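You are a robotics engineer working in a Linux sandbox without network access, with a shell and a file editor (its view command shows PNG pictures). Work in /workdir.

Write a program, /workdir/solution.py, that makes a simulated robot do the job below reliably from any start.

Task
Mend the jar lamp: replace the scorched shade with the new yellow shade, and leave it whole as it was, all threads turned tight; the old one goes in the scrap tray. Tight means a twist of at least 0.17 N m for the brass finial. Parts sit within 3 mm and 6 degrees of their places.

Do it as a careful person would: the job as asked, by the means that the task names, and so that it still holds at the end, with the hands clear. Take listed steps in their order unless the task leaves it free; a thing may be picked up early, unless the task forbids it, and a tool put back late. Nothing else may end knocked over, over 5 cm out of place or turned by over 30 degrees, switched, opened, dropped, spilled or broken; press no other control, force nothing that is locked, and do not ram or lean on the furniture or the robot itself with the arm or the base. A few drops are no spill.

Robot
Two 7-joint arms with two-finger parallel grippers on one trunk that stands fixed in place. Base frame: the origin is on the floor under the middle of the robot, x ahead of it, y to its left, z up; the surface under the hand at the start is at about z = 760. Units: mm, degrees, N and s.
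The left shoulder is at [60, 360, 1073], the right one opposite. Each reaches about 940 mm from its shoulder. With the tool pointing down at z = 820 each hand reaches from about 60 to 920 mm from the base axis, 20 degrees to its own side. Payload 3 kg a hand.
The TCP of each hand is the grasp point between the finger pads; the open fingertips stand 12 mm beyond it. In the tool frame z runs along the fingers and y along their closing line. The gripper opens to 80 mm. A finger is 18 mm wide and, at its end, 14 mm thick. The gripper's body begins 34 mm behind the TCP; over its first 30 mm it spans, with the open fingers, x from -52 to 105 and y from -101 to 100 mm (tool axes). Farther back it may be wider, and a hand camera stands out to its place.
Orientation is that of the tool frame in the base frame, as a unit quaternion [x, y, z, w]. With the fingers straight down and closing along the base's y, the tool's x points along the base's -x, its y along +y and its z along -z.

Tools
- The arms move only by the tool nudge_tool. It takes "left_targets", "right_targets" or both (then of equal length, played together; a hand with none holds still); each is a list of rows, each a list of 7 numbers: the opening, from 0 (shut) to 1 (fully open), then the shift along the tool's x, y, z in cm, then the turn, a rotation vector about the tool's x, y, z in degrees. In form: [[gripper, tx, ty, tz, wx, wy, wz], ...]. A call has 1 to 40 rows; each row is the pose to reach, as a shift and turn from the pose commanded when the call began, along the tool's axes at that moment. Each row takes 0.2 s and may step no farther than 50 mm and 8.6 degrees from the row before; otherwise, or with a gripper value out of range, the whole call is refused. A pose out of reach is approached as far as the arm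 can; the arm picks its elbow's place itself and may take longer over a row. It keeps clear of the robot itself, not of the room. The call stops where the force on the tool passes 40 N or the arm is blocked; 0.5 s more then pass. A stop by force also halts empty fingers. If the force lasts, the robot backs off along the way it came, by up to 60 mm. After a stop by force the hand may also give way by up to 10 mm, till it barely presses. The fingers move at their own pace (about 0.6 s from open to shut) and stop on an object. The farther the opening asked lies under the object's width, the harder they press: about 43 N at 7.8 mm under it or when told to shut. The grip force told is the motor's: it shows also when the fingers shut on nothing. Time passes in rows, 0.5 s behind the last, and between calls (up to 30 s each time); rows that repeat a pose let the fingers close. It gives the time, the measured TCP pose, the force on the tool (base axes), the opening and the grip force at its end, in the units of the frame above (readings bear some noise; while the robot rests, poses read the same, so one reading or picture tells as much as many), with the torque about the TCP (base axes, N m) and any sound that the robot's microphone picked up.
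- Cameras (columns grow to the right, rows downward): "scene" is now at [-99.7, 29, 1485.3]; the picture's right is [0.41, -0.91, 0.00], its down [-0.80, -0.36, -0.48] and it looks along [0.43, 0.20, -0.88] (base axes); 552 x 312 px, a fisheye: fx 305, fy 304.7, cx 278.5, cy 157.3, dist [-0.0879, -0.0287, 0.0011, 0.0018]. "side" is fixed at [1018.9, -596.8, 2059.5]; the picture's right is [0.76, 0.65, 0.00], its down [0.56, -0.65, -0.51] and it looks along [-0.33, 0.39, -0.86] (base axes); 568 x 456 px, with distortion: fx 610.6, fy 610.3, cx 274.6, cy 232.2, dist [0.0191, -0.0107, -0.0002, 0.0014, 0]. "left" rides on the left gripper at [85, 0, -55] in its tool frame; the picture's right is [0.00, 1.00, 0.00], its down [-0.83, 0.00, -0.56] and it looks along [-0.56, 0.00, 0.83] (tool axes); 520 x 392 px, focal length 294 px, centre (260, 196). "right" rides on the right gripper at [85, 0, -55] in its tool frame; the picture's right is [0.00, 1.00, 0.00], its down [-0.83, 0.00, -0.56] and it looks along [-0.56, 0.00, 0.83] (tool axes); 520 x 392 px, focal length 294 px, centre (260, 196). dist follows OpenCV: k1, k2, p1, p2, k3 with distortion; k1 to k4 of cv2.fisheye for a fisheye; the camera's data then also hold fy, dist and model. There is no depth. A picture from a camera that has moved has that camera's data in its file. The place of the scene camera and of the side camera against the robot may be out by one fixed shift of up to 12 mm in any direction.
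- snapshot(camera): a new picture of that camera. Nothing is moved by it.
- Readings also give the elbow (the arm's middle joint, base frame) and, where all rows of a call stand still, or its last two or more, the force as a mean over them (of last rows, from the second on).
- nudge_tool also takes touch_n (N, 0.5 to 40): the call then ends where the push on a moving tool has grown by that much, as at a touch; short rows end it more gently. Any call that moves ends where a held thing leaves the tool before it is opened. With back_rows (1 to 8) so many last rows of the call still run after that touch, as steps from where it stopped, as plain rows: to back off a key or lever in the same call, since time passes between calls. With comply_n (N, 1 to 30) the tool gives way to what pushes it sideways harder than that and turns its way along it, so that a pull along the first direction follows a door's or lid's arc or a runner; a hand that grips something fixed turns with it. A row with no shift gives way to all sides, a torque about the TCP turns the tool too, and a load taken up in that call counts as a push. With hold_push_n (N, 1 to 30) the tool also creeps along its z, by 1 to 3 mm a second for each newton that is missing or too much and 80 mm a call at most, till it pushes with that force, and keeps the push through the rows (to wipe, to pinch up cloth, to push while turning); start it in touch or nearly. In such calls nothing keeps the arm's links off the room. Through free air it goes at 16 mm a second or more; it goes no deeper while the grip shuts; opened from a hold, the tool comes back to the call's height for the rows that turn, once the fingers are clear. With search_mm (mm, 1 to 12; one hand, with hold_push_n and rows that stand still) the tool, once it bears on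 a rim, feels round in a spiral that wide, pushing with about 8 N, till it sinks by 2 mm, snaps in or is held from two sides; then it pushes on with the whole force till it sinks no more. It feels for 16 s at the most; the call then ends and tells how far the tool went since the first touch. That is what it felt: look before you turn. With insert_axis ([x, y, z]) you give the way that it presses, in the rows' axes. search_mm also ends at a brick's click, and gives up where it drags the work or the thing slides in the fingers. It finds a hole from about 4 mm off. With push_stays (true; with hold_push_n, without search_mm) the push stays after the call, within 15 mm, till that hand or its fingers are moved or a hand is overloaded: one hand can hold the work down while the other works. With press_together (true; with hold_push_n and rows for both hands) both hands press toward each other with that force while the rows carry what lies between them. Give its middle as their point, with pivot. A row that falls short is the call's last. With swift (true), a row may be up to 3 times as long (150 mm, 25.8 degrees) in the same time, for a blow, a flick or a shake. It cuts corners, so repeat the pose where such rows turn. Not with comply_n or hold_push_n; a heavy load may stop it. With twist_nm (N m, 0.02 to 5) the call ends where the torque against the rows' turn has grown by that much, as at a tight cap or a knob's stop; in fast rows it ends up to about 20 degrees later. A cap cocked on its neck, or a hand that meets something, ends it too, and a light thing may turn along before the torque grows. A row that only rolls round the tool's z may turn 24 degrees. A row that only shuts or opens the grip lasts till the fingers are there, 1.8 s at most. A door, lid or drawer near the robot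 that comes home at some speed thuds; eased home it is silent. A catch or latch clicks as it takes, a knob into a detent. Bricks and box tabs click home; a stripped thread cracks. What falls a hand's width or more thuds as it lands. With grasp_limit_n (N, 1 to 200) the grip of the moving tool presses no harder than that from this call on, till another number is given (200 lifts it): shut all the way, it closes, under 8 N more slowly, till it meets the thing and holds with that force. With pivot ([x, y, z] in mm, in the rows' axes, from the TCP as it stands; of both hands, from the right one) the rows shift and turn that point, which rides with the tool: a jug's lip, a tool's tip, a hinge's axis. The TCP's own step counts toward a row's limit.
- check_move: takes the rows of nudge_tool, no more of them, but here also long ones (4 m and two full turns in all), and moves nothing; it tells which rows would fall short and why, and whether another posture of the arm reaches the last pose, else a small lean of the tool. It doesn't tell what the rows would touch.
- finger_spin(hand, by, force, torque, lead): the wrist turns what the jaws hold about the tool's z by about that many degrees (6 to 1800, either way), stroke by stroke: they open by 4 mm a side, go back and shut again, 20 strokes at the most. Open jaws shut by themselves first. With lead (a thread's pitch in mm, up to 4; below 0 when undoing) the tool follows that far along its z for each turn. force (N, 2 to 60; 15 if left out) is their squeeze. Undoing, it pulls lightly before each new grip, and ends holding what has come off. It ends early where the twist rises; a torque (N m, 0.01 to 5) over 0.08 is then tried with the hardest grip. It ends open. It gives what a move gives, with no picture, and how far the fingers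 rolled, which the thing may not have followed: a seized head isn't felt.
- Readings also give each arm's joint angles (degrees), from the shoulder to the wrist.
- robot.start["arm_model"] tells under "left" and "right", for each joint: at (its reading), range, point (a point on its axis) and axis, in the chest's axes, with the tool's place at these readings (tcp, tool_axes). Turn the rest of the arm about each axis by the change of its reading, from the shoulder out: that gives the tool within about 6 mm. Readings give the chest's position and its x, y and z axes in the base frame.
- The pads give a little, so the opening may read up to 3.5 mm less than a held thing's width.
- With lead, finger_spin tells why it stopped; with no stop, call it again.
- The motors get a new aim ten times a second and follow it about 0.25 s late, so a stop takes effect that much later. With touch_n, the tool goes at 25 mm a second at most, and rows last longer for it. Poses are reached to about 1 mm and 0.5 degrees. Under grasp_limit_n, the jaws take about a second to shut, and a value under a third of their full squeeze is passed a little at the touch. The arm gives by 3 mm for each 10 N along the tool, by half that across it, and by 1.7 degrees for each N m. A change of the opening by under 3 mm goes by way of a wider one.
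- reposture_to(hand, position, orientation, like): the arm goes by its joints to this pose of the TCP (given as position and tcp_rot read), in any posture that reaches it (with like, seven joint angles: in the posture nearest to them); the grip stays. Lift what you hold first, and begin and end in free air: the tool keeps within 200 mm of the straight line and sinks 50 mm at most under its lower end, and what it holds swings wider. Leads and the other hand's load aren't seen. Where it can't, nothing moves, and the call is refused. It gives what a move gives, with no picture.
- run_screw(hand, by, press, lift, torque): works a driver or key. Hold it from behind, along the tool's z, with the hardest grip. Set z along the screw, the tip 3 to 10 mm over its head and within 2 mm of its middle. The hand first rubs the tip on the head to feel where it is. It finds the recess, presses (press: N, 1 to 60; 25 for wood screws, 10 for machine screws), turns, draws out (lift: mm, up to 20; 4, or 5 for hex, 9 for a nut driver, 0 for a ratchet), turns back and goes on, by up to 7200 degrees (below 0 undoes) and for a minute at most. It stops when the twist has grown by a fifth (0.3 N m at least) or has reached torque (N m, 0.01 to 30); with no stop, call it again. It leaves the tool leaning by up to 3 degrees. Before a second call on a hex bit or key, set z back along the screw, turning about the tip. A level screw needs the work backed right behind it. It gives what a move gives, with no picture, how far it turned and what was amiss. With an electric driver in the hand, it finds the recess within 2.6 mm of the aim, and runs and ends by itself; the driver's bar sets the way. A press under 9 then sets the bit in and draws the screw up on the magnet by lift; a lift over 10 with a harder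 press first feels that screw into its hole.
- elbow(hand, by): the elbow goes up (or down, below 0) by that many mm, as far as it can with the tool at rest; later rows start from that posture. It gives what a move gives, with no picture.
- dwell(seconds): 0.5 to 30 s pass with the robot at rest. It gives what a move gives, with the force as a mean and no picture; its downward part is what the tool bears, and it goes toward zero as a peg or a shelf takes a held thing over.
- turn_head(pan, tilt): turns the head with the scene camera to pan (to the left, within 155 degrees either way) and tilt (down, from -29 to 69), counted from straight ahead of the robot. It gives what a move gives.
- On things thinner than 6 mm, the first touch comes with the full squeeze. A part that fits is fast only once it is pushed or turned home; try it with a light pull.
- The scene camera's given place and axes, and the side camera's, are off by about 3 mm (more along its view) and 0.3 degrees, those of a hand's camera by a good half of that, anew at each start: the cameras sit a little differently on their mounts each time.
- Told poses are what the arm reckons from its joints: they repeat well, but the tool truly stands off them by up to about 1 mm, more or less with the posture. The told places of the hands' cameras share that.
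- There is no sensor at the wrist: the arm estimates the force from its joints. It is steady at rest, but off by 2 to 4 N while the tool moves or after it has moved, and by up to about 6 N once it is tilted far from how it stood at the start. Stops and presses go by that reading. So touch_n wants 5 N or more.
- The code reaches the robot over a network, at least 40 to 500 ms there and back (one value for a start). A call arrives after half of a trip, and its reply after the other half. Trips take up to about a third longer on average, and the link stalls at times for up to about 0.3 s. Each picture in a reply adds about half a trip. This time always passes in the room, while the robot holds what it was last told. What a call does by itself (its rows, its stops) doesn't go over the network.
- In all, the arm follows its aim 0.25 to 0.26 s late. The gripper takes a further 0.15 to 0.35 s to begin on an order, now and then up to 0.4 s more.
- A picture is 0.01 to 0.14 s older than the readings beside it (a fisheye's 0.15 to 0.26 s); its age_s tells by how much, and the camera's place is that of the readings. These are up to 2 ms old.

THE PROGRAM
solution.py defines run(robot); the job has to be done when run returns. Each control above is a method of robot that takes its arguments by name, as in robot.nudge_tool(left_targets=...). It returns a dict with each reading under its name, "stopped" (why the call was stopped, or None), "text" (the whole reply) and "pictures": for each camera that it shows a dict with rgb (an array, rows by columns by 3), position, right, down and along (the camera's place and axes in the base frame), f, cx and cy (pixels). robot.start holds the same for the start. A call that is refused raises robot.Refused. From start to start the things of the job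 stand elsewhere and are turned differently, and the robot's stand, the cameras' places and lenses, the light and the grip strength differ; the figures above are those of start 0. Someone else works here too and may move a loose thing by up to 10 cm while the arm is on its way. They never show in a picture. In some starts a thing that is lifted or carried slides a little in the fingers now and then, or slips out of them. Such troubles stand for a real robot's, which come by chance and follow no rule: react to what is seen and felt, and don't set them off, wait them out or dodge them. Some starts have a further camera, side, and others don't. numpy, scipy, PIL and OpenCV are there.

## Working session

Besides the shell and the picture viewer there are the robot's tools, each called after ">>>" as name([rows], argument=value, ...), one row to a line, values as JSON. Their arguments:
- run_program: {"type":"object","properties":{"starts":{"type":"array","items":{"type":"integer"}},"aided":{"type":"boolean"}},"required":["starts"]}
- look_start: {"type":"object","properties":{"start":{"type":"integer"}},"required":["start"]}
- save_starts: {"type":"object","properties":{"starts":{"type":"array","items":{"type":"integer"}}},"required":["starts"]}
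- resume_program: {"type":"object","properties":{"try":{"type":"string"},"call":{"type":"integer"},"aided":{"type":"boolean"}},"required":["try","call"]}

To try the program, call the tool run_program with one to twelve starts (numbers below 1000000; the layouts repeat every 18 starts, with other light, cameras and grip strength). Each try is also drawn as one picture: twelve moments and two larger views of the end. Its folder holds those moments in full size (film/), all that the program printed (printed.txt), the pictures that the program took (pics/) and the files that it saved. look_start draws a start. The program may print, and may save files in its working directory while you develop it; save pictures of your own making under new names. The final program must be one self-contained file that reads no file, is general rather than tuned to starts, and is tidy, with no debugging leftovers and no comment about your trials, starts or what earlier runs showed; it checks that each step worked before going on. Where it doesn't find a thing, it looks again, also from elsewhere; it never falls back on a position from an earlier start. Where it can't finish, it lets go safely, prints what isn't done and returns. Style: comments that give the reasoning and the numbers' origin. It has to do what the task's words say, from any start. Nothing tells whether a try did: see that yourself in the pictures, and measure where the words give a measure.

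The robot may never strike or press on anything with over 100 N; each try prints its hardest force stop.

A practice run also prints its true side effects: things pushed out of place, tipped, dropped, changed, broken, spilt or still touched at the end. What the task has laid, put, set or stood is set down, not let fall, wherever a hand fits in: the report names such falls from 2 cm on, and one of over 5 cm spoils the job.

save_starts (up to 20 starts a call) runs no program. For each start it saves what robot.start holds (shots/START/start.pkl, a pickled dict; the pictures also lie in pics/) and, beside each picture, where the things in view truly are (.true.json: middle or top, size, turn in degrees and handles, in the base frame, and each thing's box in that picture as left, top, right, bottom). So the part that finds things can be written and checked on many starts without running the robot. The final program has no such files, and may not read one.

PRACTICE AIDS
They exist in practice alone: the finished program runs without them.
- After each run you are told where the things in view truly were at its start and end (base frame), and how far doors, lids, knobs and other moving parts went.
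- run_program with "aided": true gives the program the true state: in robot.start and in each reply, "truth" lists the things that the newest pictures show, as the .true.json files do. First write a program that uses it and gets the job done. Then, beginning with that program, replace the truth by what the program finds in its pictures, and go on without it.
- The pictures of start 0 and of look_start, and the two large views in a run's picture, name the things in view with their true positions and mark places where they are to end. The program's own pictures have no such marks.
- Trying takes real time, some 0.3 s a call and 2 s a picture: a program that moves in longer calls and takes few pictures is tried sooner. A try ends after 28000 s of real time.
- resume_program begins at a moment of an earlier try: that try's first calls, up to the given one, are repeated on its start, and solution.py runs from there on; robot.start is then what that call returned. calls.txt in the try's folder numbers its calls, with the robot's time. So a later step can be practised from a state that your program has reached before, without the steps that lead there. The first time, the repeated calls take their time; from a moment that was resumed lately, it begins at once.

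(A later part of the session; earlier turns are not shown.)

View /workdir/v/m.png

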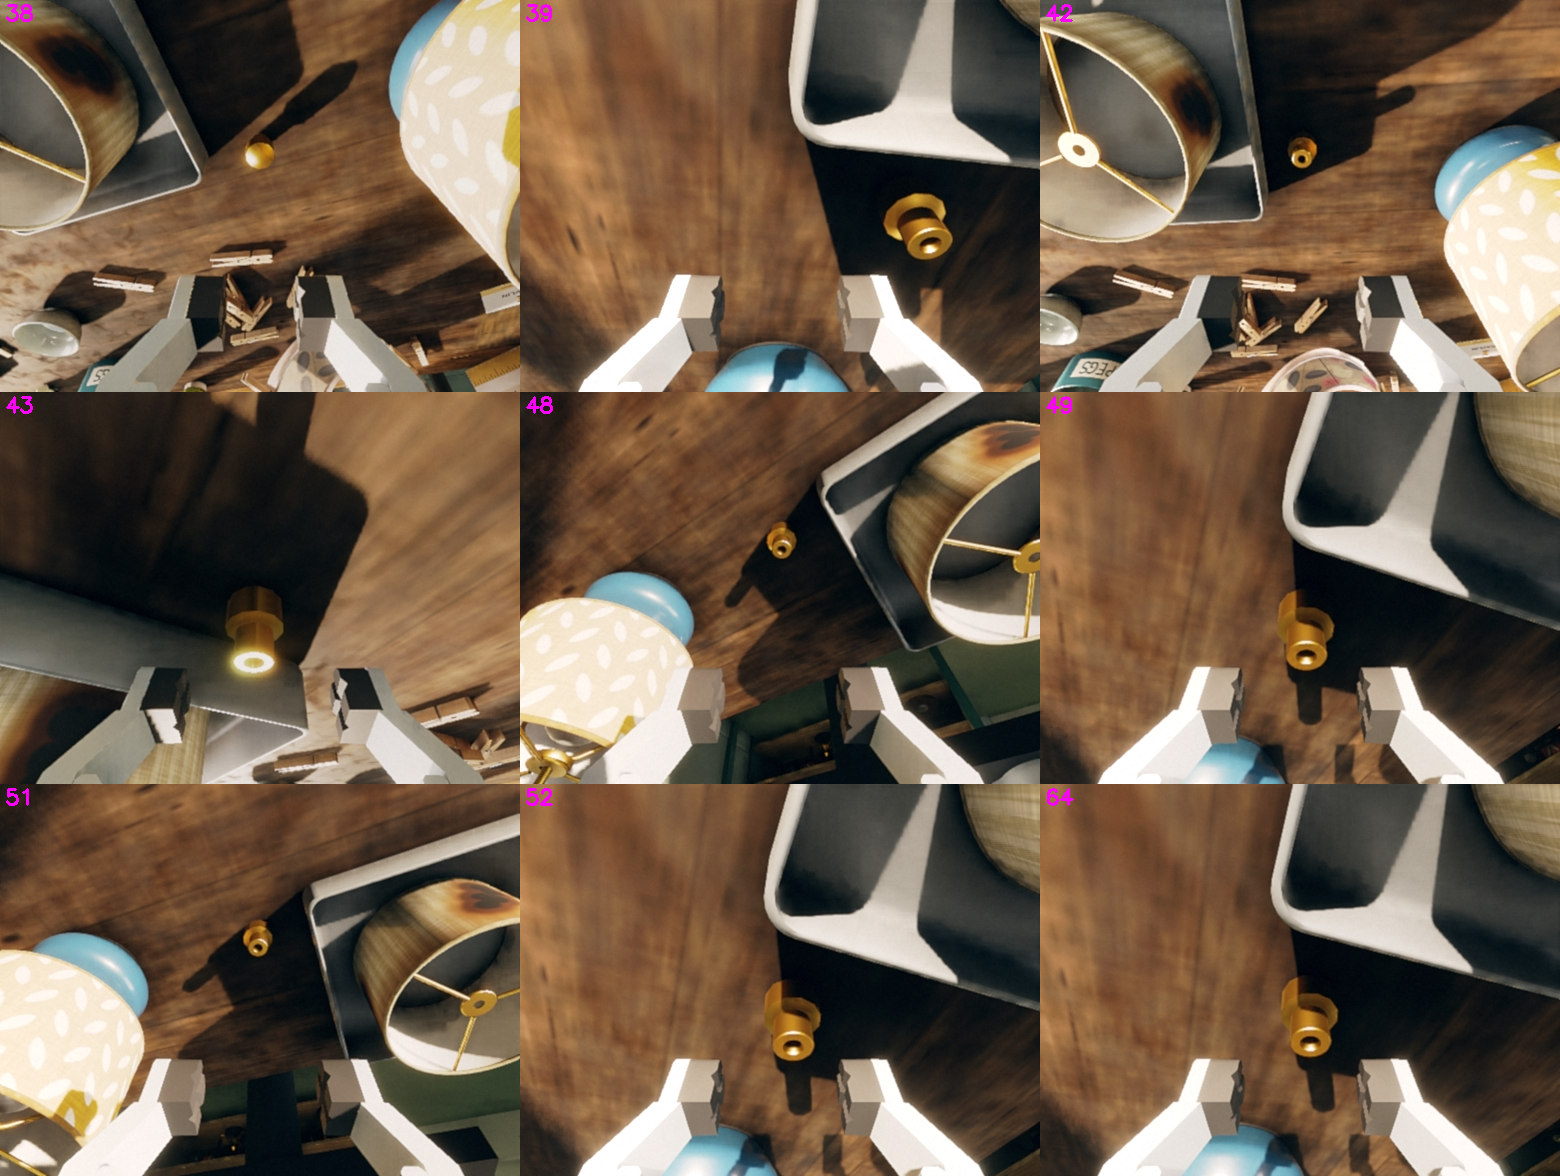

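```bash
cd /workdir && sed -n 420,880p src/d_job.py
```

```text
            raise Setback('the stud is not in sight through the shade')
        self.lamp = upright(at_height(found[1].p, ON_LAMP), self.lamp.yaw)
        goal = Pose(self.lamp.p, goal.R)
        hand.go_exactly(goal.shifted((STUD_HEIGHT + 5) * UP) @ hand.held.inverse())
        self.lower_shade(hand, goal)

    def fetch_shade(self, shade, top, yaw=None):
        """Takes the shade up in a way that lets its top be brought there; gives (hand, goal).
        Where no hand reaches both places, one hands it to the other by way of the table."""
        for _ in range(2):
            plan = self.plan_carry(shade, top, yaw)
            hand = plan[0] if plan else self.nearest_hand(shade.pose.p)
            self.inspect(hand, shade)
            direct = self.plan_carry(shade, top, yaw, [hand])
            if not direct and plan:
                continue
            plan = direct or self.plan_carry(
                shade, self.free_spots(shade, self.hands, top)[0] + SHADE_HEIGHT * UP, hands=[hand])
            if not plan:
                break
            self.pick_shade(hand, shade, plan[1])
            if direct:
                return hand, plan[2]
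            self.stand_shade(hand, plan[2])
        raise Setback(f'the {shade.name} is out of reach')

    def set_aside(self, shade):
        spot = self.free_spots(shade, [self.nearest_hand(shade.pose.p)], shade.pose.p)[0]
        self.stand_shade(*self.fetch_shade(shade, at_height(spot, ON_TABLE)))

    def scrap_old_shade(self):
        """Stands it in the middle of the tray."""
        self.inspect_tray()
        if self.is_in_tray(self.old.pose.p, 0):
            self.inspect(self.nearest_hand(self.tray.p), self.old)
        if self.old.dropped or not self.is_scrapped():      # it is to be set down, not let fall
            self.stand_shade(*self.fetch_shade(self.old, at_height(self.tray.p, IN_TRAY)))
            self.inspect(self.nearest_hand(self.tray.p), self.old)
            if not self.is_scrapped():
                raise Setback('the scorched shade does not stand in the tray')

    def is_scrapped(self):
        pose = self.old.pose
        return (self.is_in_tray(pose.p, SHADE_RADIUS - 6) and abs(pose.p[2] - IN_TRAY) < 3
                and pose.tilt < 4)

    def fit_new_shade(self):
        """Seats it on the saddle, with its spokes as the old ones stood if the arm can do so."""
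        if not self.is_seated(self.new):
            if self.finial.dropped:
                self.rescue_finial()
            plan = self.plan_carry(self.new, self.lamp.p, self.spoke_yaw)
            self.inspect_bare_lamp(plan[0] if plan else self.nearest_hand(self.lamp.p))
            hand, goal = self.fetch_shade(self.new, self.lamp.p, self.spoke_yaw)
            self.seat_shade(hand, goal)
            self.inspect(hand, self.new)
            if not self.is_seated(self.new):
                raise Setback('the yellow shade is not seated on the lamp')

    # -- The finial

    def see_stud(self, view):
        """Notes whether the finial is on the lamp in the view, and how far over the hub."""
        pose, self.gap = find_finial_on_stud(view, self.lamp), None
        if pose:
            self.finial.pose, self.gap = pose, max(pose.p[2] - self.lamp.p[2] - HUB_TOP, 0)

    def watch_lamp(self, hand):
        """A look from where the hand is: the lamp's place and turn, and the finial on it."""
        shade = self.new if self.is_seated(self.new) else self.old
        view = hand.look()
        guess = best_spoke_yaw(view, self.lamp)     # a shade spins freely once the finial is loose
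        evidence, pose = settle_shade(view, guess, self.shape_at(ON_LAMP), LEVEL)
        if evidence > LIKELY:
            self.lamp = shade.pose = pose
            self.see_stud(view)
        if evidence < LIKELY or self.gap is None:
            raise Setback('the lamp is not as it was a moment ago')

    def head_grip(self, hand, wrist):
        height = self.lamp.p[2] + HUB_TOP + self.gap + HEAD_GRIP
        return hand.above(at_height(self.finial.pose.p, height), wrist)

    def grip_head(self, hand, wrist, tare=False):
        """Shuts the fingers on the finial on the lamp, well centred lest they drag the lamp."""
        hand.set_fingers(FINIAL_OPENING)
        if np.linalg.norm(hand.pose.p - self.head_grip(hand, wrist).p) < 6:
            # After a push the arm's aim lies deeper than the hand, and the next move goes there.
            hand.roll(wrist - hand.wrist(hand.pose), after_lift=BACK_OFF)
        else:
            self.travel(hand, self.head_grip(hand, wrist).shifted(30 * UP))
        self.watch_lamp(hand)
        if tare:
            hand.tare()
        goal = self.head_grip(hand, wrist)
        if not hand.reaches(goal, short=4):
            raise GiveUp('the finial is out of reach')
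        if hand.pose.p[2] > goal.p[2] + 20 and hand.feel_toward(goal.shifted(5 * UP)) > 4:
            raise Setback('the fingers met something beside the finial')
        hand.go_exactly(goal)
        hand.set_fingers(0)
        if abs(hand.width - HEAD_WIDTH) > 3:
            raise Setback("the fingers are not on the finial's head")

    def loosen(self, hand, angle):
        """The first degrees of a stroke, while the finial may still be tight."""
        yaw = self.lamp.yaw
        for step in (0, 0, 0, *[angle / 4] * 4):
            hand.bear_down(step)
        hand.ease_off()
        self.watch_lamp(hand)
        if abs(wrap(self.lamp.yaw - yaw, 120)) > angle / 2:
            hand.roll(-wrap(self.lamp.yaw - yaw, 120), pace=4)
            raise Setback('the lamp turned along with the finial')

    def unscrew(self, hand):
        """Stroke by stroke, with a pull once the thread may have ended; ends holding it."""
        for count in range(20):
            self.grip_head(hand, -STROKE / 2, tare=count == 0)
            # One that has fallen onto the stud is not threaded, and may bind when it is turned.
            if self.finial.dropped and self.comes_off(hand):
                return
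            gap, slowly = self.gap, 28 * (count == 0)
            if slowly:
                self.loosen(hand, slowly)
            hand.roll(STROKE - slowly, hold_push_n=STEADY)
            if gap > THREAD_PITCH * THREAD_TURNS - 0.5 and self.comes_off(hand):
                return
        raise Setback('the finial does not come off')

    def comes_off(self, hand):
        """A light pull: on the last of the thread it meets the lamp's weight, about 12 N."""
        hand.ease_off()
        before = hand.read('force')[2]
        if hand.feel_toward(hand.pose.shifted(14 * UP), pace=2) > 4:
            return False
        hand.rest()
        if hand.read('force')[2] < before - 8:
            hand.go(hand.pose.shifted(-14 * UP), pace=2)
            return False
        self.gap = None
        hand.take(self.finial, hand.pose @ upright(-HEAD_GRIP * UP))
        return True

    def low_merit(self, hand, pose, opening):
        """The merit of a pose down at the table; None if the hand doesn't fit or reach there."""
        if not hand.reaches(pose):
            return None
        body = np.vstack([hand.body(pose @ upright(back * UP), opening) for back in (0, APPROACH)])
        clearance = self.clearance(body)
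        if clearance < 3:
            return None
        return (min(clearance, 30) + min(hand.to_spare(pose), 30) / 3
                + 30 * self.table.is_bare(body[body[:, 2] < TABLE + 40])
                - max(body[:, 0].max() - self.depth - 80, 0) / 2
                - abs(hand.wrist(pose) - hand.wrist(hand.pose)) / 50)

    def best_in_reach(self, choices):
        """Of (merit, hand, pose, ...) the best that the arm can do, without the merit."""
        for _, hand, pose, *rest in best_first(choices)[:40]:
            if pose.tilt < 5 or hand.can_go(pose):
                return hand, pose, *rest
        return None

    def see_held_finial(self, hand):
        """Measures how the finial sits in the fingers, and gives the view."""
        view = hand.look()
        self.finial.pose = find_finial_in_hand(view, hand.pose, hand.pose @ hand.held)
        hand.held = hand.pose.inverse() @ self.finial.pose
        return view

    def finial_rests(self, hand, spot):
        """(merit, hand, pose) for the ways to leave the held finial on that spot. The merit's
        thousands tell how it is left: standing, lying so that it can be righted, or else."""
        untried = all(apart(spot, other) > 30 for other in self.laid_at)
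        for wrist, pitch in product(range(-135, 136, 15), range(-36, 61, 2)):
            attitude = hand.above(spot, wrist).R @ turn([0, pitch, 0]) @ hand.held.R
            rest = finial_at_rest(spot, attitude)
            if rest.tilt < 15:      # it tips over from 22 degrees on; from less it rocks upright
                worth = 2000 - 8 * rest.tilt
            elif abs(rest.tilt - 90) < 5:
                righting = untried and self.low_merit(hand, *finial_grip(rest, 0, RIGHTING_LEAN))
                worth = (1000 + righting if righting else 0) - abs(pitch) / 4
            elif pitch % 18 == 0:   # as it comes, to settle by itself
                worth = -100 - abs(rest.tilt - 90)
            else:
                continue
            pose = rest @ hand.held.inverse()
            merit = self.low_merit(hand, pose, hand.width + 16)
            if merit is not None:
                yield worth + merit, hand, pose

    def put_finial_down(self, hand):
        """On a bare spot in reach of the lamp's hand; standing, if the way it is held allows."""
        def grade(spot):
            return max((round(way[0] / 1000) for way in self.finial_rests(hand, spot)), default=-1)

        spots = self.free_spots(self.finial, [hand, self.nearest_hand(self.lamp.p)], hand.pose.p)
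        spots = sorted(spots, key=grade, reverse=True)[:4]
        for spot in spots + spots[:1]:
            self.travel(hand, hand.above(at_height(spot, ON_LAMP + 30), 0), pace=25)
            view = self.see_held_finial(hand)
            rest = self.best_in_reach(self.finial_rests(hand, spot))
            if rest and view.mean(view.wood | view.dark, spot + square_grid(24, 4)) > 0.8:
                break
        # If no spot passes, the first one has to do: it is felt for, like any other.
        goal = rest[1] if rest else hand.above(spot + HEAD_GRIP * UP, 0)
        hand.go(goal.shifted(170 * UP))
        hand.go(goal.shifted(20 * UP), pace=25)
        hand.feel_toward(goal.shifted(-8 * UP), pace=3)
        self.finial.pose = hand.pose @ hand.held
        if self.finial.pose.tilt > 45:
            self.laid_at.append(spot)
        self.release(hand, hand.width + 16)

    def take_finial_off(self):
        hand = self.nearest_hand(self.lamp.p)
        self.inspect(hand, self.old)
        if self.gap is not None:
            self.unscrew(hand)
            self.put_finial_down(hand)

    def finial_grips(self, hand):
        """(merit, hand, pose, opening) for the ways to take the loose finial."""
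        finial = self.finial.pose
        for angle, pitch in product(range(0, 360, 15), (RIGHTING_LEAN, -24, -12, 0, 15, 30, 45)):
            if finial.tilt < 45:
                worth = 200 - 2 * abs(pitch)
            elif angle == 0 and pitch < -20:
                worth = 100 + 4 * (-pitch - 24)
            else:
                worth = -abs(pitch) / 2 - 2 * abs(wrap(angle, 90))
            worth += 60 * (hand is self.nearest_hand(self.lamp.p))
            for aside in (0, -6, 6):        # the pads are 18 mm wide
                grip = finial_grip(finial, angle, pitch, aside)
                merit = self.low_merit(hand, *grip)
                if merit is not None:
                    yield worth + merit - 3 * abs(aside), hand, *grip
                    break

    def pick_finial(self):
        """Takes the loose finial up, and gives the hand that holds it."""
        self.inspect_finial()
        way = self.best_in_reach(chain(*map(self.finial_grips, self.hands)))
        if way is None:
            raise Hidden('the finial lies where the fingers cannot get at it')
        (hand, grip, opening), expected = way, self.finial.pose
        hand.set_fingers(opening)
        self.travel(hand, grip @ upright(APPROACH * UP))
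        evidence, pose = settle_finial(hand.look(), expected, 7.5)
        if evidence < LIKELY:
            raise Setback('the finial has been moved')
        grip = grip.shifted(pose.place(HEAD_GRIP * UP) - expected.place(HEAD_GRIP * UP))
        hand.go_exactly(grip @ upright(30 * UP))
        if hand.feel_toward(grip) > 4:
            raise Setback('the fingers met something beside the finial')
        hand.set_fingers(0)
        if hand.width < 12:
            raise Setback('the fingers missed the finial')
        # The pads swing it round, to lie along them or, if they stay far apart, between them.
        axis, across = pose.R[:, 2], pose.R[:, 2] @ grip.R[:, 1] * grip.R[:, 1]
        swing = Rotation.align_vectors([across if hand.width > 30 else axis - across], [axis])[0]
        hand.take(self.finial, Pose(grip.p, swing.as_matrix()) @ pose.shifted(-grip.p))
        hand.go(hand.pose @ upright(APPROACH * UP), pace=10)
        return hand

    def fetch_finial(self, hand):
        """Gets the finial into that hand, in line with the fingers."""
        for _ in range(5):
            taker = self.pick_finial()
            if taker is hand and hand.held.tilt < 10:
                return
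            self.put_finial_down(taker)
        raise Setback('the finial does not stay standing')

    def rescue_finial(self):
        """Brings a fallen finial to a free spot. While it can't be seen or got at, the shades
        near it are stood elsewhere, the nearest first."""
        shades = sorted((self.old, self.new), key=lambda s: apart(s.pose.p, self.finial.pose.p))
        while not self.lost:
            try:
                return self.put_finial_down(self.pick_finial())
            except Hidden as trouble:
                # The gripper is 200 mm wide, so a shade is in its way from far off.
                if shades and apart(shades[0].pose.p, self.finial.pose.p) < 200 + SHADE_RADIUS:
                    self.set_aside(shades.pop(0))
                else:
                    self.lost = trouble

    def set_finial_on_stud(self, hand):
        """The finial finds the stud from 1 mm off, but the hub shows the stud's place only to
        within its own play of 2 mm. So the places around the hub's middle are tried as well.
        It is let go of only when it is both felt and seen to have sunk to the thread."""
        def over_hub(gap, aside=0.0):
            yaw = hand.above(self.lamp.p, STROKE / 2).yaw + hand.held.yaw
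            return upright(self.lamp.p + (HUB_TOP + gap) * UP + aside, yaw) @ hand.held.inverse()

        self.travel(hand, over_hub(45), pace=25)
        evidence, lamp = settle_shade(self.see_held_finial(hand), self.lamp,
                                      self.shape_at(ON_LAMP), LEVEL)
        if hand.held.tilt > 10:
            raise Setback('the finial is askew in the fingers')
        if evidence < SURE:
            raise Setback('the lamp is not where it was')
        self.lamp = self.new.pose = lamp
        for aside in (0 * UP, *circle(1.5, 0, 3)[0], *-circle(1.5, 0, 3)[0]):
            hand.go_exactly(over_hub(STUD_HEIGHT + 3, aside))
            sunk = hand.feel_toward(over_hub(2, aside), pace=2) < STUD_HEIGHT - 5
            self.see_stud(hand.look())
            if sunk and self.gap is not None and self.gap < THREAD_PITCH * THREAD_TURNS + 3:
                hand.load = None
                return
            self.gap = None
            hand.rise(hand.pose.p[2] + 4)
        raise Setback('the finial missed the stud')

    def bring_finial(self, hand):
        """From the table onto the stud."""
        try:
            self.fetch_finial(hand)
        except Hidden:
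            self.rescue_finial()
            raise
        self.set_finial_on_stud(hand)

    def screw_down(self, hand):
        """Whole strokes, for as long as they cannot bring the finial down onto the hub."""
        for _ in range(12):
            self.grip_head(hand, STROKE / 2)
            if self.gap < THREAD_PITCH * STROKE / 360 + GAP_ERROR:
                return
            hand.roll(-STROKE, hold_push_n=STEADY, twist_nm=0.25)
        self.finial.dropped = True          # so it is taken off and set on afresh
        raise Setback('the finial does not come down')

    def tighten(self, hand):
        """One stroke in small steps, until the twist is twice what is asked. With a weak grip the
        pads slide before that, which shows as the push makes them slide down as well; or else
        the lamp turns along. Gives the twist reached; None if the finial ran free to the end."""
        for _ in range(3):
            hand.bear_down()
        top, yaw, twists = hand.pose.p[2], self.lamp.yaw, hand.twists
        turned, stiff, reached = 0, False, None
        while reached is None and turned < STROKE:
            before, step = hand.pose.p, 5 if stiff else 9
            hand.bear_down(-step)
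            turned += step
            twists.append(hand.strain[3])
            # Of a dozen readings or more, most are from the free thread. They may show an error
            # that the tare has missed; each test allows for it where that is the safe side.
            error = np.median(twists) if len(twists) >= 12 else 0.0
            stiff = twists[-1] - min(error, 0) > STIFF
            twist = np.mean(twists[-4:]) - max(error, 0)
            if stiff or apart(hand.pose.p, before) > 1:
                self.watch_lamp(hand)
            slid = top - hand.pose.p[2] - THREAD_PITCH * turned / 360
            if (twist > 2 * TIGHT and len(twists) > 2 or slid > 2.5
                    or abs(wrap(self.lamp.yaw - yaw, 120)) > 8):
                reached = twist
        hand.ease_off()
        return reached

    def fasten_finial(self):
        """Sets it on and screws it down. A twist that isn't plainly enough gets a fresh grip."""
        hand = self.nearest_hand(self.lamp.p)
        if not self.is_scrapped():          # a rescue of the finial may have undone either step
            self.scrap_old_shade()
        self.fit_new_shade()
        if self.lost:
            raise GiveUp(self.lost)
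        self.inspect(hand, self.new)
        if self.gap is None:
            self.bring_finial(hand)
        elif self.finial.dropped:
            self.unscrew(hand)
            self.set_finial_on_stud(hand)
        self.screw_down(hand)
        twists = []
        for count in range(8):
            self.grip_head(hand, STROKE / 2, tare=count == 0 or bool(twists))
            reached = self.tighten(hand)
            if reached is not None:
                twists.append(reached)
            if len(twists) == 3 or max(twists, default=0) > TIGHT + TWIST_MARGIN:
                break
        self.release(hand, FINIAL_OPENING)
        if max(twists, default=0) < TIGHT:
            raise GiveUp('the finial does not get tight')
        print(f'The finial stood a twist of {max(twists):.2f} N m.')

    # -- The whole

    def check(self):
        self.inspect(self.nearest_hand(self.lamp.p), self.new)
        if not self.is_seated(self.new) or self.gap is None or self.gap > GAP_ERROR + 1:
            raise GiveUp('the lamp is not whole')

    def put_down(self):
        """Leaves both hands empty and open, above everything."""
        for hand in self.hands:
            if hand.load is self.finial:
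                self.put_finial_down(hand)
            elif hand.load:
                hand.rise(CARRY)
                spot = at_height(self.free_spots(hand.load, [hand], hand.pose.p)[0], ON_TABLE)
                way = self.shade_goal(hand, hand.held.inverse(), spot)
                goal = way[1] if way else upright(spot, hand.load.pose.yaw)
                self.stand_shade(hand, goal, anyhow=True)   # on bare table it may as well be askew
            else:
                if hand.opening == 0:
                    hand.set_fingers(hand.width + 22)
                hand.rise(TRAVEL, pace=15)

    def recover(self):
        """Empties the hands, and finds a fallen shade again before they go low anywhere."""
        self.put_down()
        for shade in (self.old, self.new):
            if shade.dropped:
                self.search_shade(self.nearest_hand(shade.pose.p), shade)

    def persist(self, step, attempts=8):
        """Begins the step again after each setback."""
        for attempt in range(attempts):
            try:
                if attempt:
                    self.recover()
                return step()
            except Setback as trouble:
                print(f'Setback: {trouble}.')
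                last = trouble
        raise GiveUp(last)


def run(robot):
    job = Job(robot)
    steps = [('find the lamp, the yellow shade and the tray', job.survey),
             ('take the finial off', job.take_finial_off),
             ('put the scorched shade in the tray', job.scrap_old_shade),
             ('seat the yellow shade on the lamp', job.fit_new_shade),
             ('screw the finial on tight', job.fasten_finial),
             ('check the lamp', job.check)]
    try:
        while steps:
            job.persist(steps[0][1])
            print(f'Done: {steps.pop(0)[0]}.')
    except GiveUp as reason:
        print(f'Stopped, as {reason}. Not done: {"; ".join(name for name, _ in steps)}.')
    try:
        job.persist(job.put_down, attempts=3)
        for hand in job.hands:
            job.park(hand)
    except (GiveUp, Setback) as reason:
        print(f'The hands could not be cleared, as {reason}.')
```

```bash
cd /workdir && cat src/a_head.py src/c_arm.py
```

```text
"""Mend the jar lamp: finial off, scorched shade to the tray, yellow shade on, finial tight.

Everything is found with the two hand cameras by fitting the outlines of the parts to the edges
in a picture. Every step begins with empty hands and a look, and ends with a look that checks it,
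so a step that meets trouble (a thing moved, slid or slipped) can simply be begun again.

Lengths are in mm, angles in degrees, forces in N and torques in N m, all in the base frame.
"""
from dataclasses import dataclass
from functools import partial
from itertools import chain, product
from typing import NamedTuple

import cv2
import numpy as np
from scipy.spatial.transform import Rotation

# ---- The parts. Sizes are measured from pictures; only the table's height is given by the task.
TABLE = 760.0
SHADE_RADIUS, SHADE_HEIGHT = 71.0, 90.0
RIM_WIRE = 1.7                      # radius of the bound wire that forms either rim
SPOKE_WIRE = 1.5                    # radius of the three spokes
SPOKE_ENDS = ((12.0, -8.4), (69.3, -2.9))   # (radius, height under the top) at hub and at rim
HUB_RADIUS, HUB_HOLE = 12.2, 3.5
HUB_TOP, HUB_BOTTOM = -8.6, -10.2   # under the shade's top
SADDLE_THICKNESS = 3.0              # the disc on the harp that the hub lies on; as wide as the hub
STUD_RADIUS, STUD_HEIGHT = 3.2, 14.0
LAMP_STEPS = ((54.0, 45.0), (40.0, 60.0), (32.0, 179.0))    # (radius, top): jar, shoulder, harp
NECK_PROFILE = ((8.0, 0.0), (8.0, 15.4))    # the finial, as (radius, height over its base)
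HEAD_PROFILE = ((12.25, 15.4), (12.25, 29.3), (7.0, 33.3), (1.0, 35.4))
HEAD_WIDTH = 24.0                   # across the twelve flats
HEAD_GRIP = 25.0                    # TCP over the finial's base: the pads cover its flats
BORE_RADIUS = 3.9
FINIAL_MIDDLE = 20.0                # its centre of mass, from those profiles
FALLEN_TILTS = (90.0, 143.0, 161.0)         # it also rests on a flat, or on a facet of its dome
THREAD_PITCH, THREAD_TURNS = 1.0, 6.0
TRAY_HALF, TRAY_WALL, TRAY_HEIGHT, TRAY_FLOOR = 100.0, 5.0, 40.0, 4.0

# Heights of a shade's top where it can stand, and of the saddle.
ON_TABLE = TABLE + SHADE_HEIGHT
IN_TRAY = ON_TABLE + TRAY_FLOOR
ON_LAMP = TABLE + 175.0
SADDLE = ON_LAMP + HUB_BOTTOM

UP = np.array([0.0, 0.0, 1.0])


class Setback(Exception):
    """Something went wrong that a fresh attempt at the step may mend."""


class Hidden(Setback):
    """The loose finial cannot be seen, or cannot be got at."""


class GiveUp(Exception):
    """The job cannot go on."""


def best_first(choices):
    """Tuples that begin with a merit, in its order."""
    return sorted(choices, key=lambda choice: -choice[0])


# ---- Geometry

def unit(v):
    return v / np.maximum(np.linalg.norm(v, axis=-1, keepdims=True), 1e-9)


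def wrap(angle, period=360.0):
    return (angle + period / 2) % period - period / 2


def turn(vector):
    return Rotation.from_rotvec(vector, degrees=True).as_matrix()


def turn_vector(matrix):
    return Rotation.from_matrix(matrix).as_rotvec(degrees=True)


def about_z(angle):
    return turn(angle * UP)


def heading(v):
    return float(np.degrees(np.arctan2(v[1], v[0])))


def apart(a, b):
    """Distance in plan."""
    return np.linalg.norm(np.asarray(a)[..., :2] - np.asarray(b)[..., :2], axis=-1)


def at_height(p, z):
    return np.array([p[0], p[1], z])


def box(xs, ys, zs):
    return np.stack(np.meshgrid(xs, ys, zs, indexing='ij'), -1).reshape(-1, 3).astype(float)


def square_grid(half, step, heights=(0.0,)):
    ticks = np.arange(-half, half + 1e-6, step)
    return box(ticks, ticks, heights)


class Pose(NamedTuple):
    """A frame: origin p, axes as the columns of R."""
    p: np.ndarray
    R: np.ndarray

    def __matmul__(self, other):
        return Pose(self.p + self.R @ other.p, self.R @ other.R)

    def inverse(self):
        return Pose(-self.R.T @ self.p, self.R.T)

    def place(self, points):
        return np.asarray(points) @ self.R.T + self.p

    def shifted(self, by):
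        return Pose(self.p + by, self.R)

    @property
    def yaw(self):
        return heading(self.R[:, 0])

    @property
    def tilt(self):
        return float(np.degrees(np.arccos(np.clip(self.R[2, 2], -1, 1))))


def upright(p, yaw=0.0):
    return Pose(np.array(p, float), about_z(yaw))



# ---- The arms. A hand's frame is the tool's, turned so that z points back from the fingertips
# and x the way its camera looks: with the fingers straight down, its pose is simply upright.

FLIP = np.diag([-1.0, 1.0, -1.0])
CAMERA_MOUNT = np.array([-85.0, 0.0, 55.0])
FULL_OPENING = 80.0
# From the arm model: the wrist's centre lies 207 mm over the TCP and 88 mm nearer the shoulder,
# and gets 719 mm from it at full stretch. The last joint turns 164 degrees either way.
WRIST_UP, WRIST_BACK, STRETCH, WRIST_RANGE = 207.0, 88.0, 717.0, 155.0
TOUCH = 6.0                         # N; the force reading wanders by up to 4 N on the move


def finger_pieces(width):
    """Both fingers as convex pieces: the pad's end, and the wider part behind it."""
    pieces = []
    for side in (-1, 1):
        def section(half, inner, outer, z):
            return box((-half, half), side * (width / 2 + np.array([inner, outer])), [z])
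        pieces += [np.vstack([section(10, 0, 15, -9), section(10, 0, 15, 10)]),
                   np.vstack([section(10, 4, 15, 8), section(12, 14, 30, 36)])]
    return pieces


# Points on the gripper, measured from pictures: its flat body, the block and the camera on either
# side of that, the flange, and the flange's lobe.
GRIPPER_POINTS = np.vstack([
    box((-21, 21), np.linspace(-101, 101, 15), [34]),
    box((-32, 32), np.linspace(-101, 101, 15), (70, 103)),
    box([52], (-18, 0, 18), (42, 82)),
    box([-88], (-22, 0, 22), [46]), box([-105], (-22, 0, 22), (60, 82)),
    lathe([(48, 107), (55, 160), (60, 220)]),
    box([88], (-25, 0, 25), (107, 135)) @ about_z(45).T])
WRIST_POINTS = lathe([(0, -65), (46, -46), (65, 0)])


class Hand:
    def __init__(self, robot, side, readings):
        self.robot, self.side, self.readings = robot, side, readings
        self.outward = 1 if side == 'left' else -1
        self.shoulder = np.array([60.0, 360.0 * self.outward, 1073.0])
        self.opening = FULL_OPENING
        self.mount, self.calibrated = CAMERA_MOUNT, False
        self.load = self.held = None        # the part that it carries, and its pose in the hand
        self.idle = np.zeros(4)             # what force and twist read with no load
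        self.twists = []                    # the readings in tightening, since that was measured

    def read(self, name):
        return self.readings[f'{self.side}_{name}']

    @property
    def pose(self):
        return Pose(np.array(self.read('position'), float),
                    Rotation.from_quat(self.read('tcp_rot')).as_matrix() @ FLIP)

    @property
    def width(self):
        return self.read('gripper_width')

    @property
    def strain(self):
        """The force on the hand and, last, the twist about the vertical."""
        return np.array([*self.read('force'), self.read('torque')[2]]) - self.idle

    def take(self, part, pose):
        """Notes that the fingers have shut on the part, which has that pose."""
        self.load, self.held, part.dropped = part, self.pose.inverse() @ pose, False

    # -- Reach

    def bearing(self, p):
        return heading(p - self.shoulder)

    def wrist(self, pose):
        """The last joint's angle from the middle of its range, at that pose."""
        return wrap(pose.yaw - self.bearing(pose.p) + 45 * self.outward)

    def above(self, p, wrist):
        """The upright pose at p with the last joint at that angle."""
        return upright(p, wrist + self.bearing(p) - 45 * self.outward)

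    def wrist_centre(self, pose):
        shoulder = pose.inverse().place(self.shoulder)
        return pose.place(WRIST_UP * UP + WRIST_BACK * unit(at_height(shoulder, 0)))

    def body(self, pose, opening):
        """Points all over the hand and its wrist, at that pose."""
        tips = box((-9, 9), np.array([0, 14, -opening, -opening - 14]) + opening / 2, [-12])
        return np.vstack([pose.place(np.vstack([GRIPPER_POINTS, tips, *finger_pieces(opening)])),
                          self.wrist_centre(pose) + WRIST_POINTS])

    def to_spare(self, pose):
        """How much farther out the hand could be, in that attitude and at that height."""
        arm = self.wrist_centre(pose) - self.shoulder
        return np.sqrt(max(STRETCH ** 2 - arm[2] ** 2, 0)) - np.hypot(*arm[:2])

    def reaches(self, pose, short=0.0):
        return self.to_spare(pose) >= -short and abs(self.wrist(pose)) <= WRIST_RANGE

    def nearest(self, pose):
        """The pose, drawn toward the shoulder as far as the reach demands."""
        outward = unit(at_height(pose.p - self.shoulder, 0))
        return pose.shifted(min(self.to_spare(pose), 0) * outward)

    # -- Moves. Each gives the reason why the robot stopped it, or None.

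    def call(self, control, **arguments):
        """Every call that takes time goes through here, so a lost load is noticed at once."""
        try:
            self.readings.update(control(**arguments))
        except self.robot.Refused as refusal:
            raise Setback(f'a call was refused: {refusal}') from None
        # A spoke keeps the fingers 3 mm apart; on nothing they shut all the way.
        stopped = self.readings['stopped']
        if self.load and (self.width < 1.2 or 'left the tool' in (stopped or '')):
            part, self.load = self.load, None
            part.pose, part.dropped = self.pose @ self.held, True
            raise Setback(f'the {part.name} has left the fingers')
        return stopped

    def rows(self, steps):
        """steps: (shift, turn vector) pairs in the hand's frame, from where it is now."""
        rows = [np.r_[self.opening / FULL_OPENING, FLIP @ shift / 10, FLIP @ angle].tolist()
                for shift, angle in steps]
        return {f'{self.side}_targets': rows}

    def nudge(self, steps, **options):
        return self.call(self.robot.nudge_tool, **self.rows(steps), **options)

    def path(self, goal, pace):
        """Poses on a straight line, pace mm apart; the wrist turns the way its range allows."""
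        start = self.pose
        sweep = (self.wrist(goal) + self.bearing(goal.p)
                 - self.wrist(start) - self.bearing(start.p))
        lean = turn_vector(start.R.T @ about_z(-sweep) @ goal.R)
        count = 1 + int(max(np.linalg.norm(goal.p - start.p) / pace,
                            (abs(sweep) + np.linalg.norm(lean)) / 7.5))
        return [Pose(start.p + share * (goal.p - start.p),
                     about_z(share * sweep) @ start.R @ turn(share * lean))
                for share in np.arange(1, count + 1) / count]

    def steps_to(self, poses):
        steps = [self.pose.inverse() @ pose for pose in poses]
        return [(step.p, turn_vector(step.R)) for step in steps]

    def can_go(self, goal):
        """Asks the robot: a hand that leans far meets limits that reaches() doesn't know."""
        rows = self.rows(self.steps_to(self.path(goal, 40.0)[::-3][::-1]))
        return 'fall short' not in self.robot.check_move(**rows)['text']

    def move(self, goal, pace=40.0, **options):
        path = self.path(goal, pace)
        for first in range(0, len(path), 22):       # 22 rows stay under half a turn
            stopped = self.nudge(self.steps_to(path[first:first + 22]), **options)
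            if stopped:
                return stopped
        return None

    def roll(self, angle, pace=23.0, after_lift=0.0, **options):
        """About its own z, pace degrees a row; counter-clockwise seen from above."""
        angles = np.linspace(0, angle, 1 + int(np.ceil(abs(angle) / pace)))[0 if after_lift else 1:]
        return self.nudge([(after_lift * UP, part * UP) for part in angles], **options)

    def stay(self, rows=1, **options):
        return self.nudge([(0 * UP, 0 * UP)] * rows, **options)

    def rest(self, seconds=0.5):
        self.call(self.robot.dwell, seconds=seconds)

    def set_fingers(self, opening):
        if abs(opening - self.opening) > 1 or self.width < opening - 2:
            self.opening = opening
            self.stay()

    def tare(self):
        """The readings are off by a part that goes with the posture (up to 0.25 N m) and one that
        is new after every move (about 0.07 N m). The mean over some moves finds the first."""
        samples = []
        for _ in range(10):
            self.roll(-1)
            samples.append(self.strain)
        self.idle, self.twists = self.idle + np.mean(samples, 0), []

    def bear_down(self, angle=0.0):
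        """Rolls by a small angle while it pushes what it grips onto the table, to keep that from
        turning along. Half of the grip force is as much as the pads carry besides a twist.
        A force from the side would rock a tall thing onto its edge, where it turns easily;
        so the hand gives way to that, by a little less than the arm's 0.15 mm a newton."""
        aside = self.pose.R.T @ at_height(0.1 * self.strain, 0)
        self.nudge([(aside, share * angle * UP) for share in (1 / 3, 2 / 3, 1)], push_stays=True,
                   hold_push_n=float(np.clip(self.read('grip_force') / 2, 8, 18)))

    def ease_off(self):
        """Ends a push, which would else drive the hand down as the fingers open."""
        self.stay(3, hold_push_n=2)

    # -- Moves that must go through

    def go(self, goal, pace=40.0):
        """Through free air."""
        stopped = self.move(self.nearest(goal), pace)
        if stopped:
            raise Setback(f'the {self.side} hand was stopped: {stopped}')

    def go_exactly(self, goal, pace=15.0):
        """A move lands up to 1 mm off, differently each time; a poor landing is tried again."""
        for _ in range(3):
            self.go(goal, pace)
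            if np.linalg.norm(self.nearest(goal).p - self.pose.p) < 0.8:
                break

    def rise(self, z, pace=25.0):
        if self.pose.p[2] < z - 2:
            self.go(Pose(at_height(self.pose.p, z), self.pose.R), pace)

    def feel_toward(self, goal, pace=5.0):
        """Slowly toward the goal, until something is touched; gives the distance that is left.
        A stop is believed only if a second go gets no farther, as the reading has stray jumps."""
        goal, left = self.nearest(goal), np.inf
        for _ in range(5):
            stopped = self.move(goal, pace, touch_n=TOUCH)
            before, left = left, np.linalg.norm(goal.p - self.pose.p)
            if not stopped or left < 4 or before - left < 4:
                break
        return left

    # -- Its camera

    def look(self):
        self.rest()         # the arm goes on settling for a moment after a move
        pose = self.pose
        picture = self.robot.snapshot(camera=self.side)['pictures'][self.side]
        return View(picture, pose.place(self.mount),
                    [pose.place(piece) for piece in finger_pieces(self.width)])

    def correct_mount(self, hand_poses, sightings, true_z):
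        """The camera sits some mm off its stated place. That error turns with the hand while
        a thing stays put, so sightings of one point from several sides tell the two apart."""
        design = np.vstack([np.c_[np.eye(2), -pose.R[:2, :2]] for pose in hand_poses])
        seen = np.array(sightings)
        solution = np.linalg.lstsq(design, seen[:, :2].ravel(), rcond=None)[0]
        if np.abs(design @ solution - seen[:, :2].ravel()).max() > 1.0:
            raise Setback('the shade did not stay put while the camera was checked on it')
        self.mount = self.mount + [*solution[2:], true_z - seen[:, 2].mean()]
        self.calibrated = True
        return at_height(solution, true_z)
```

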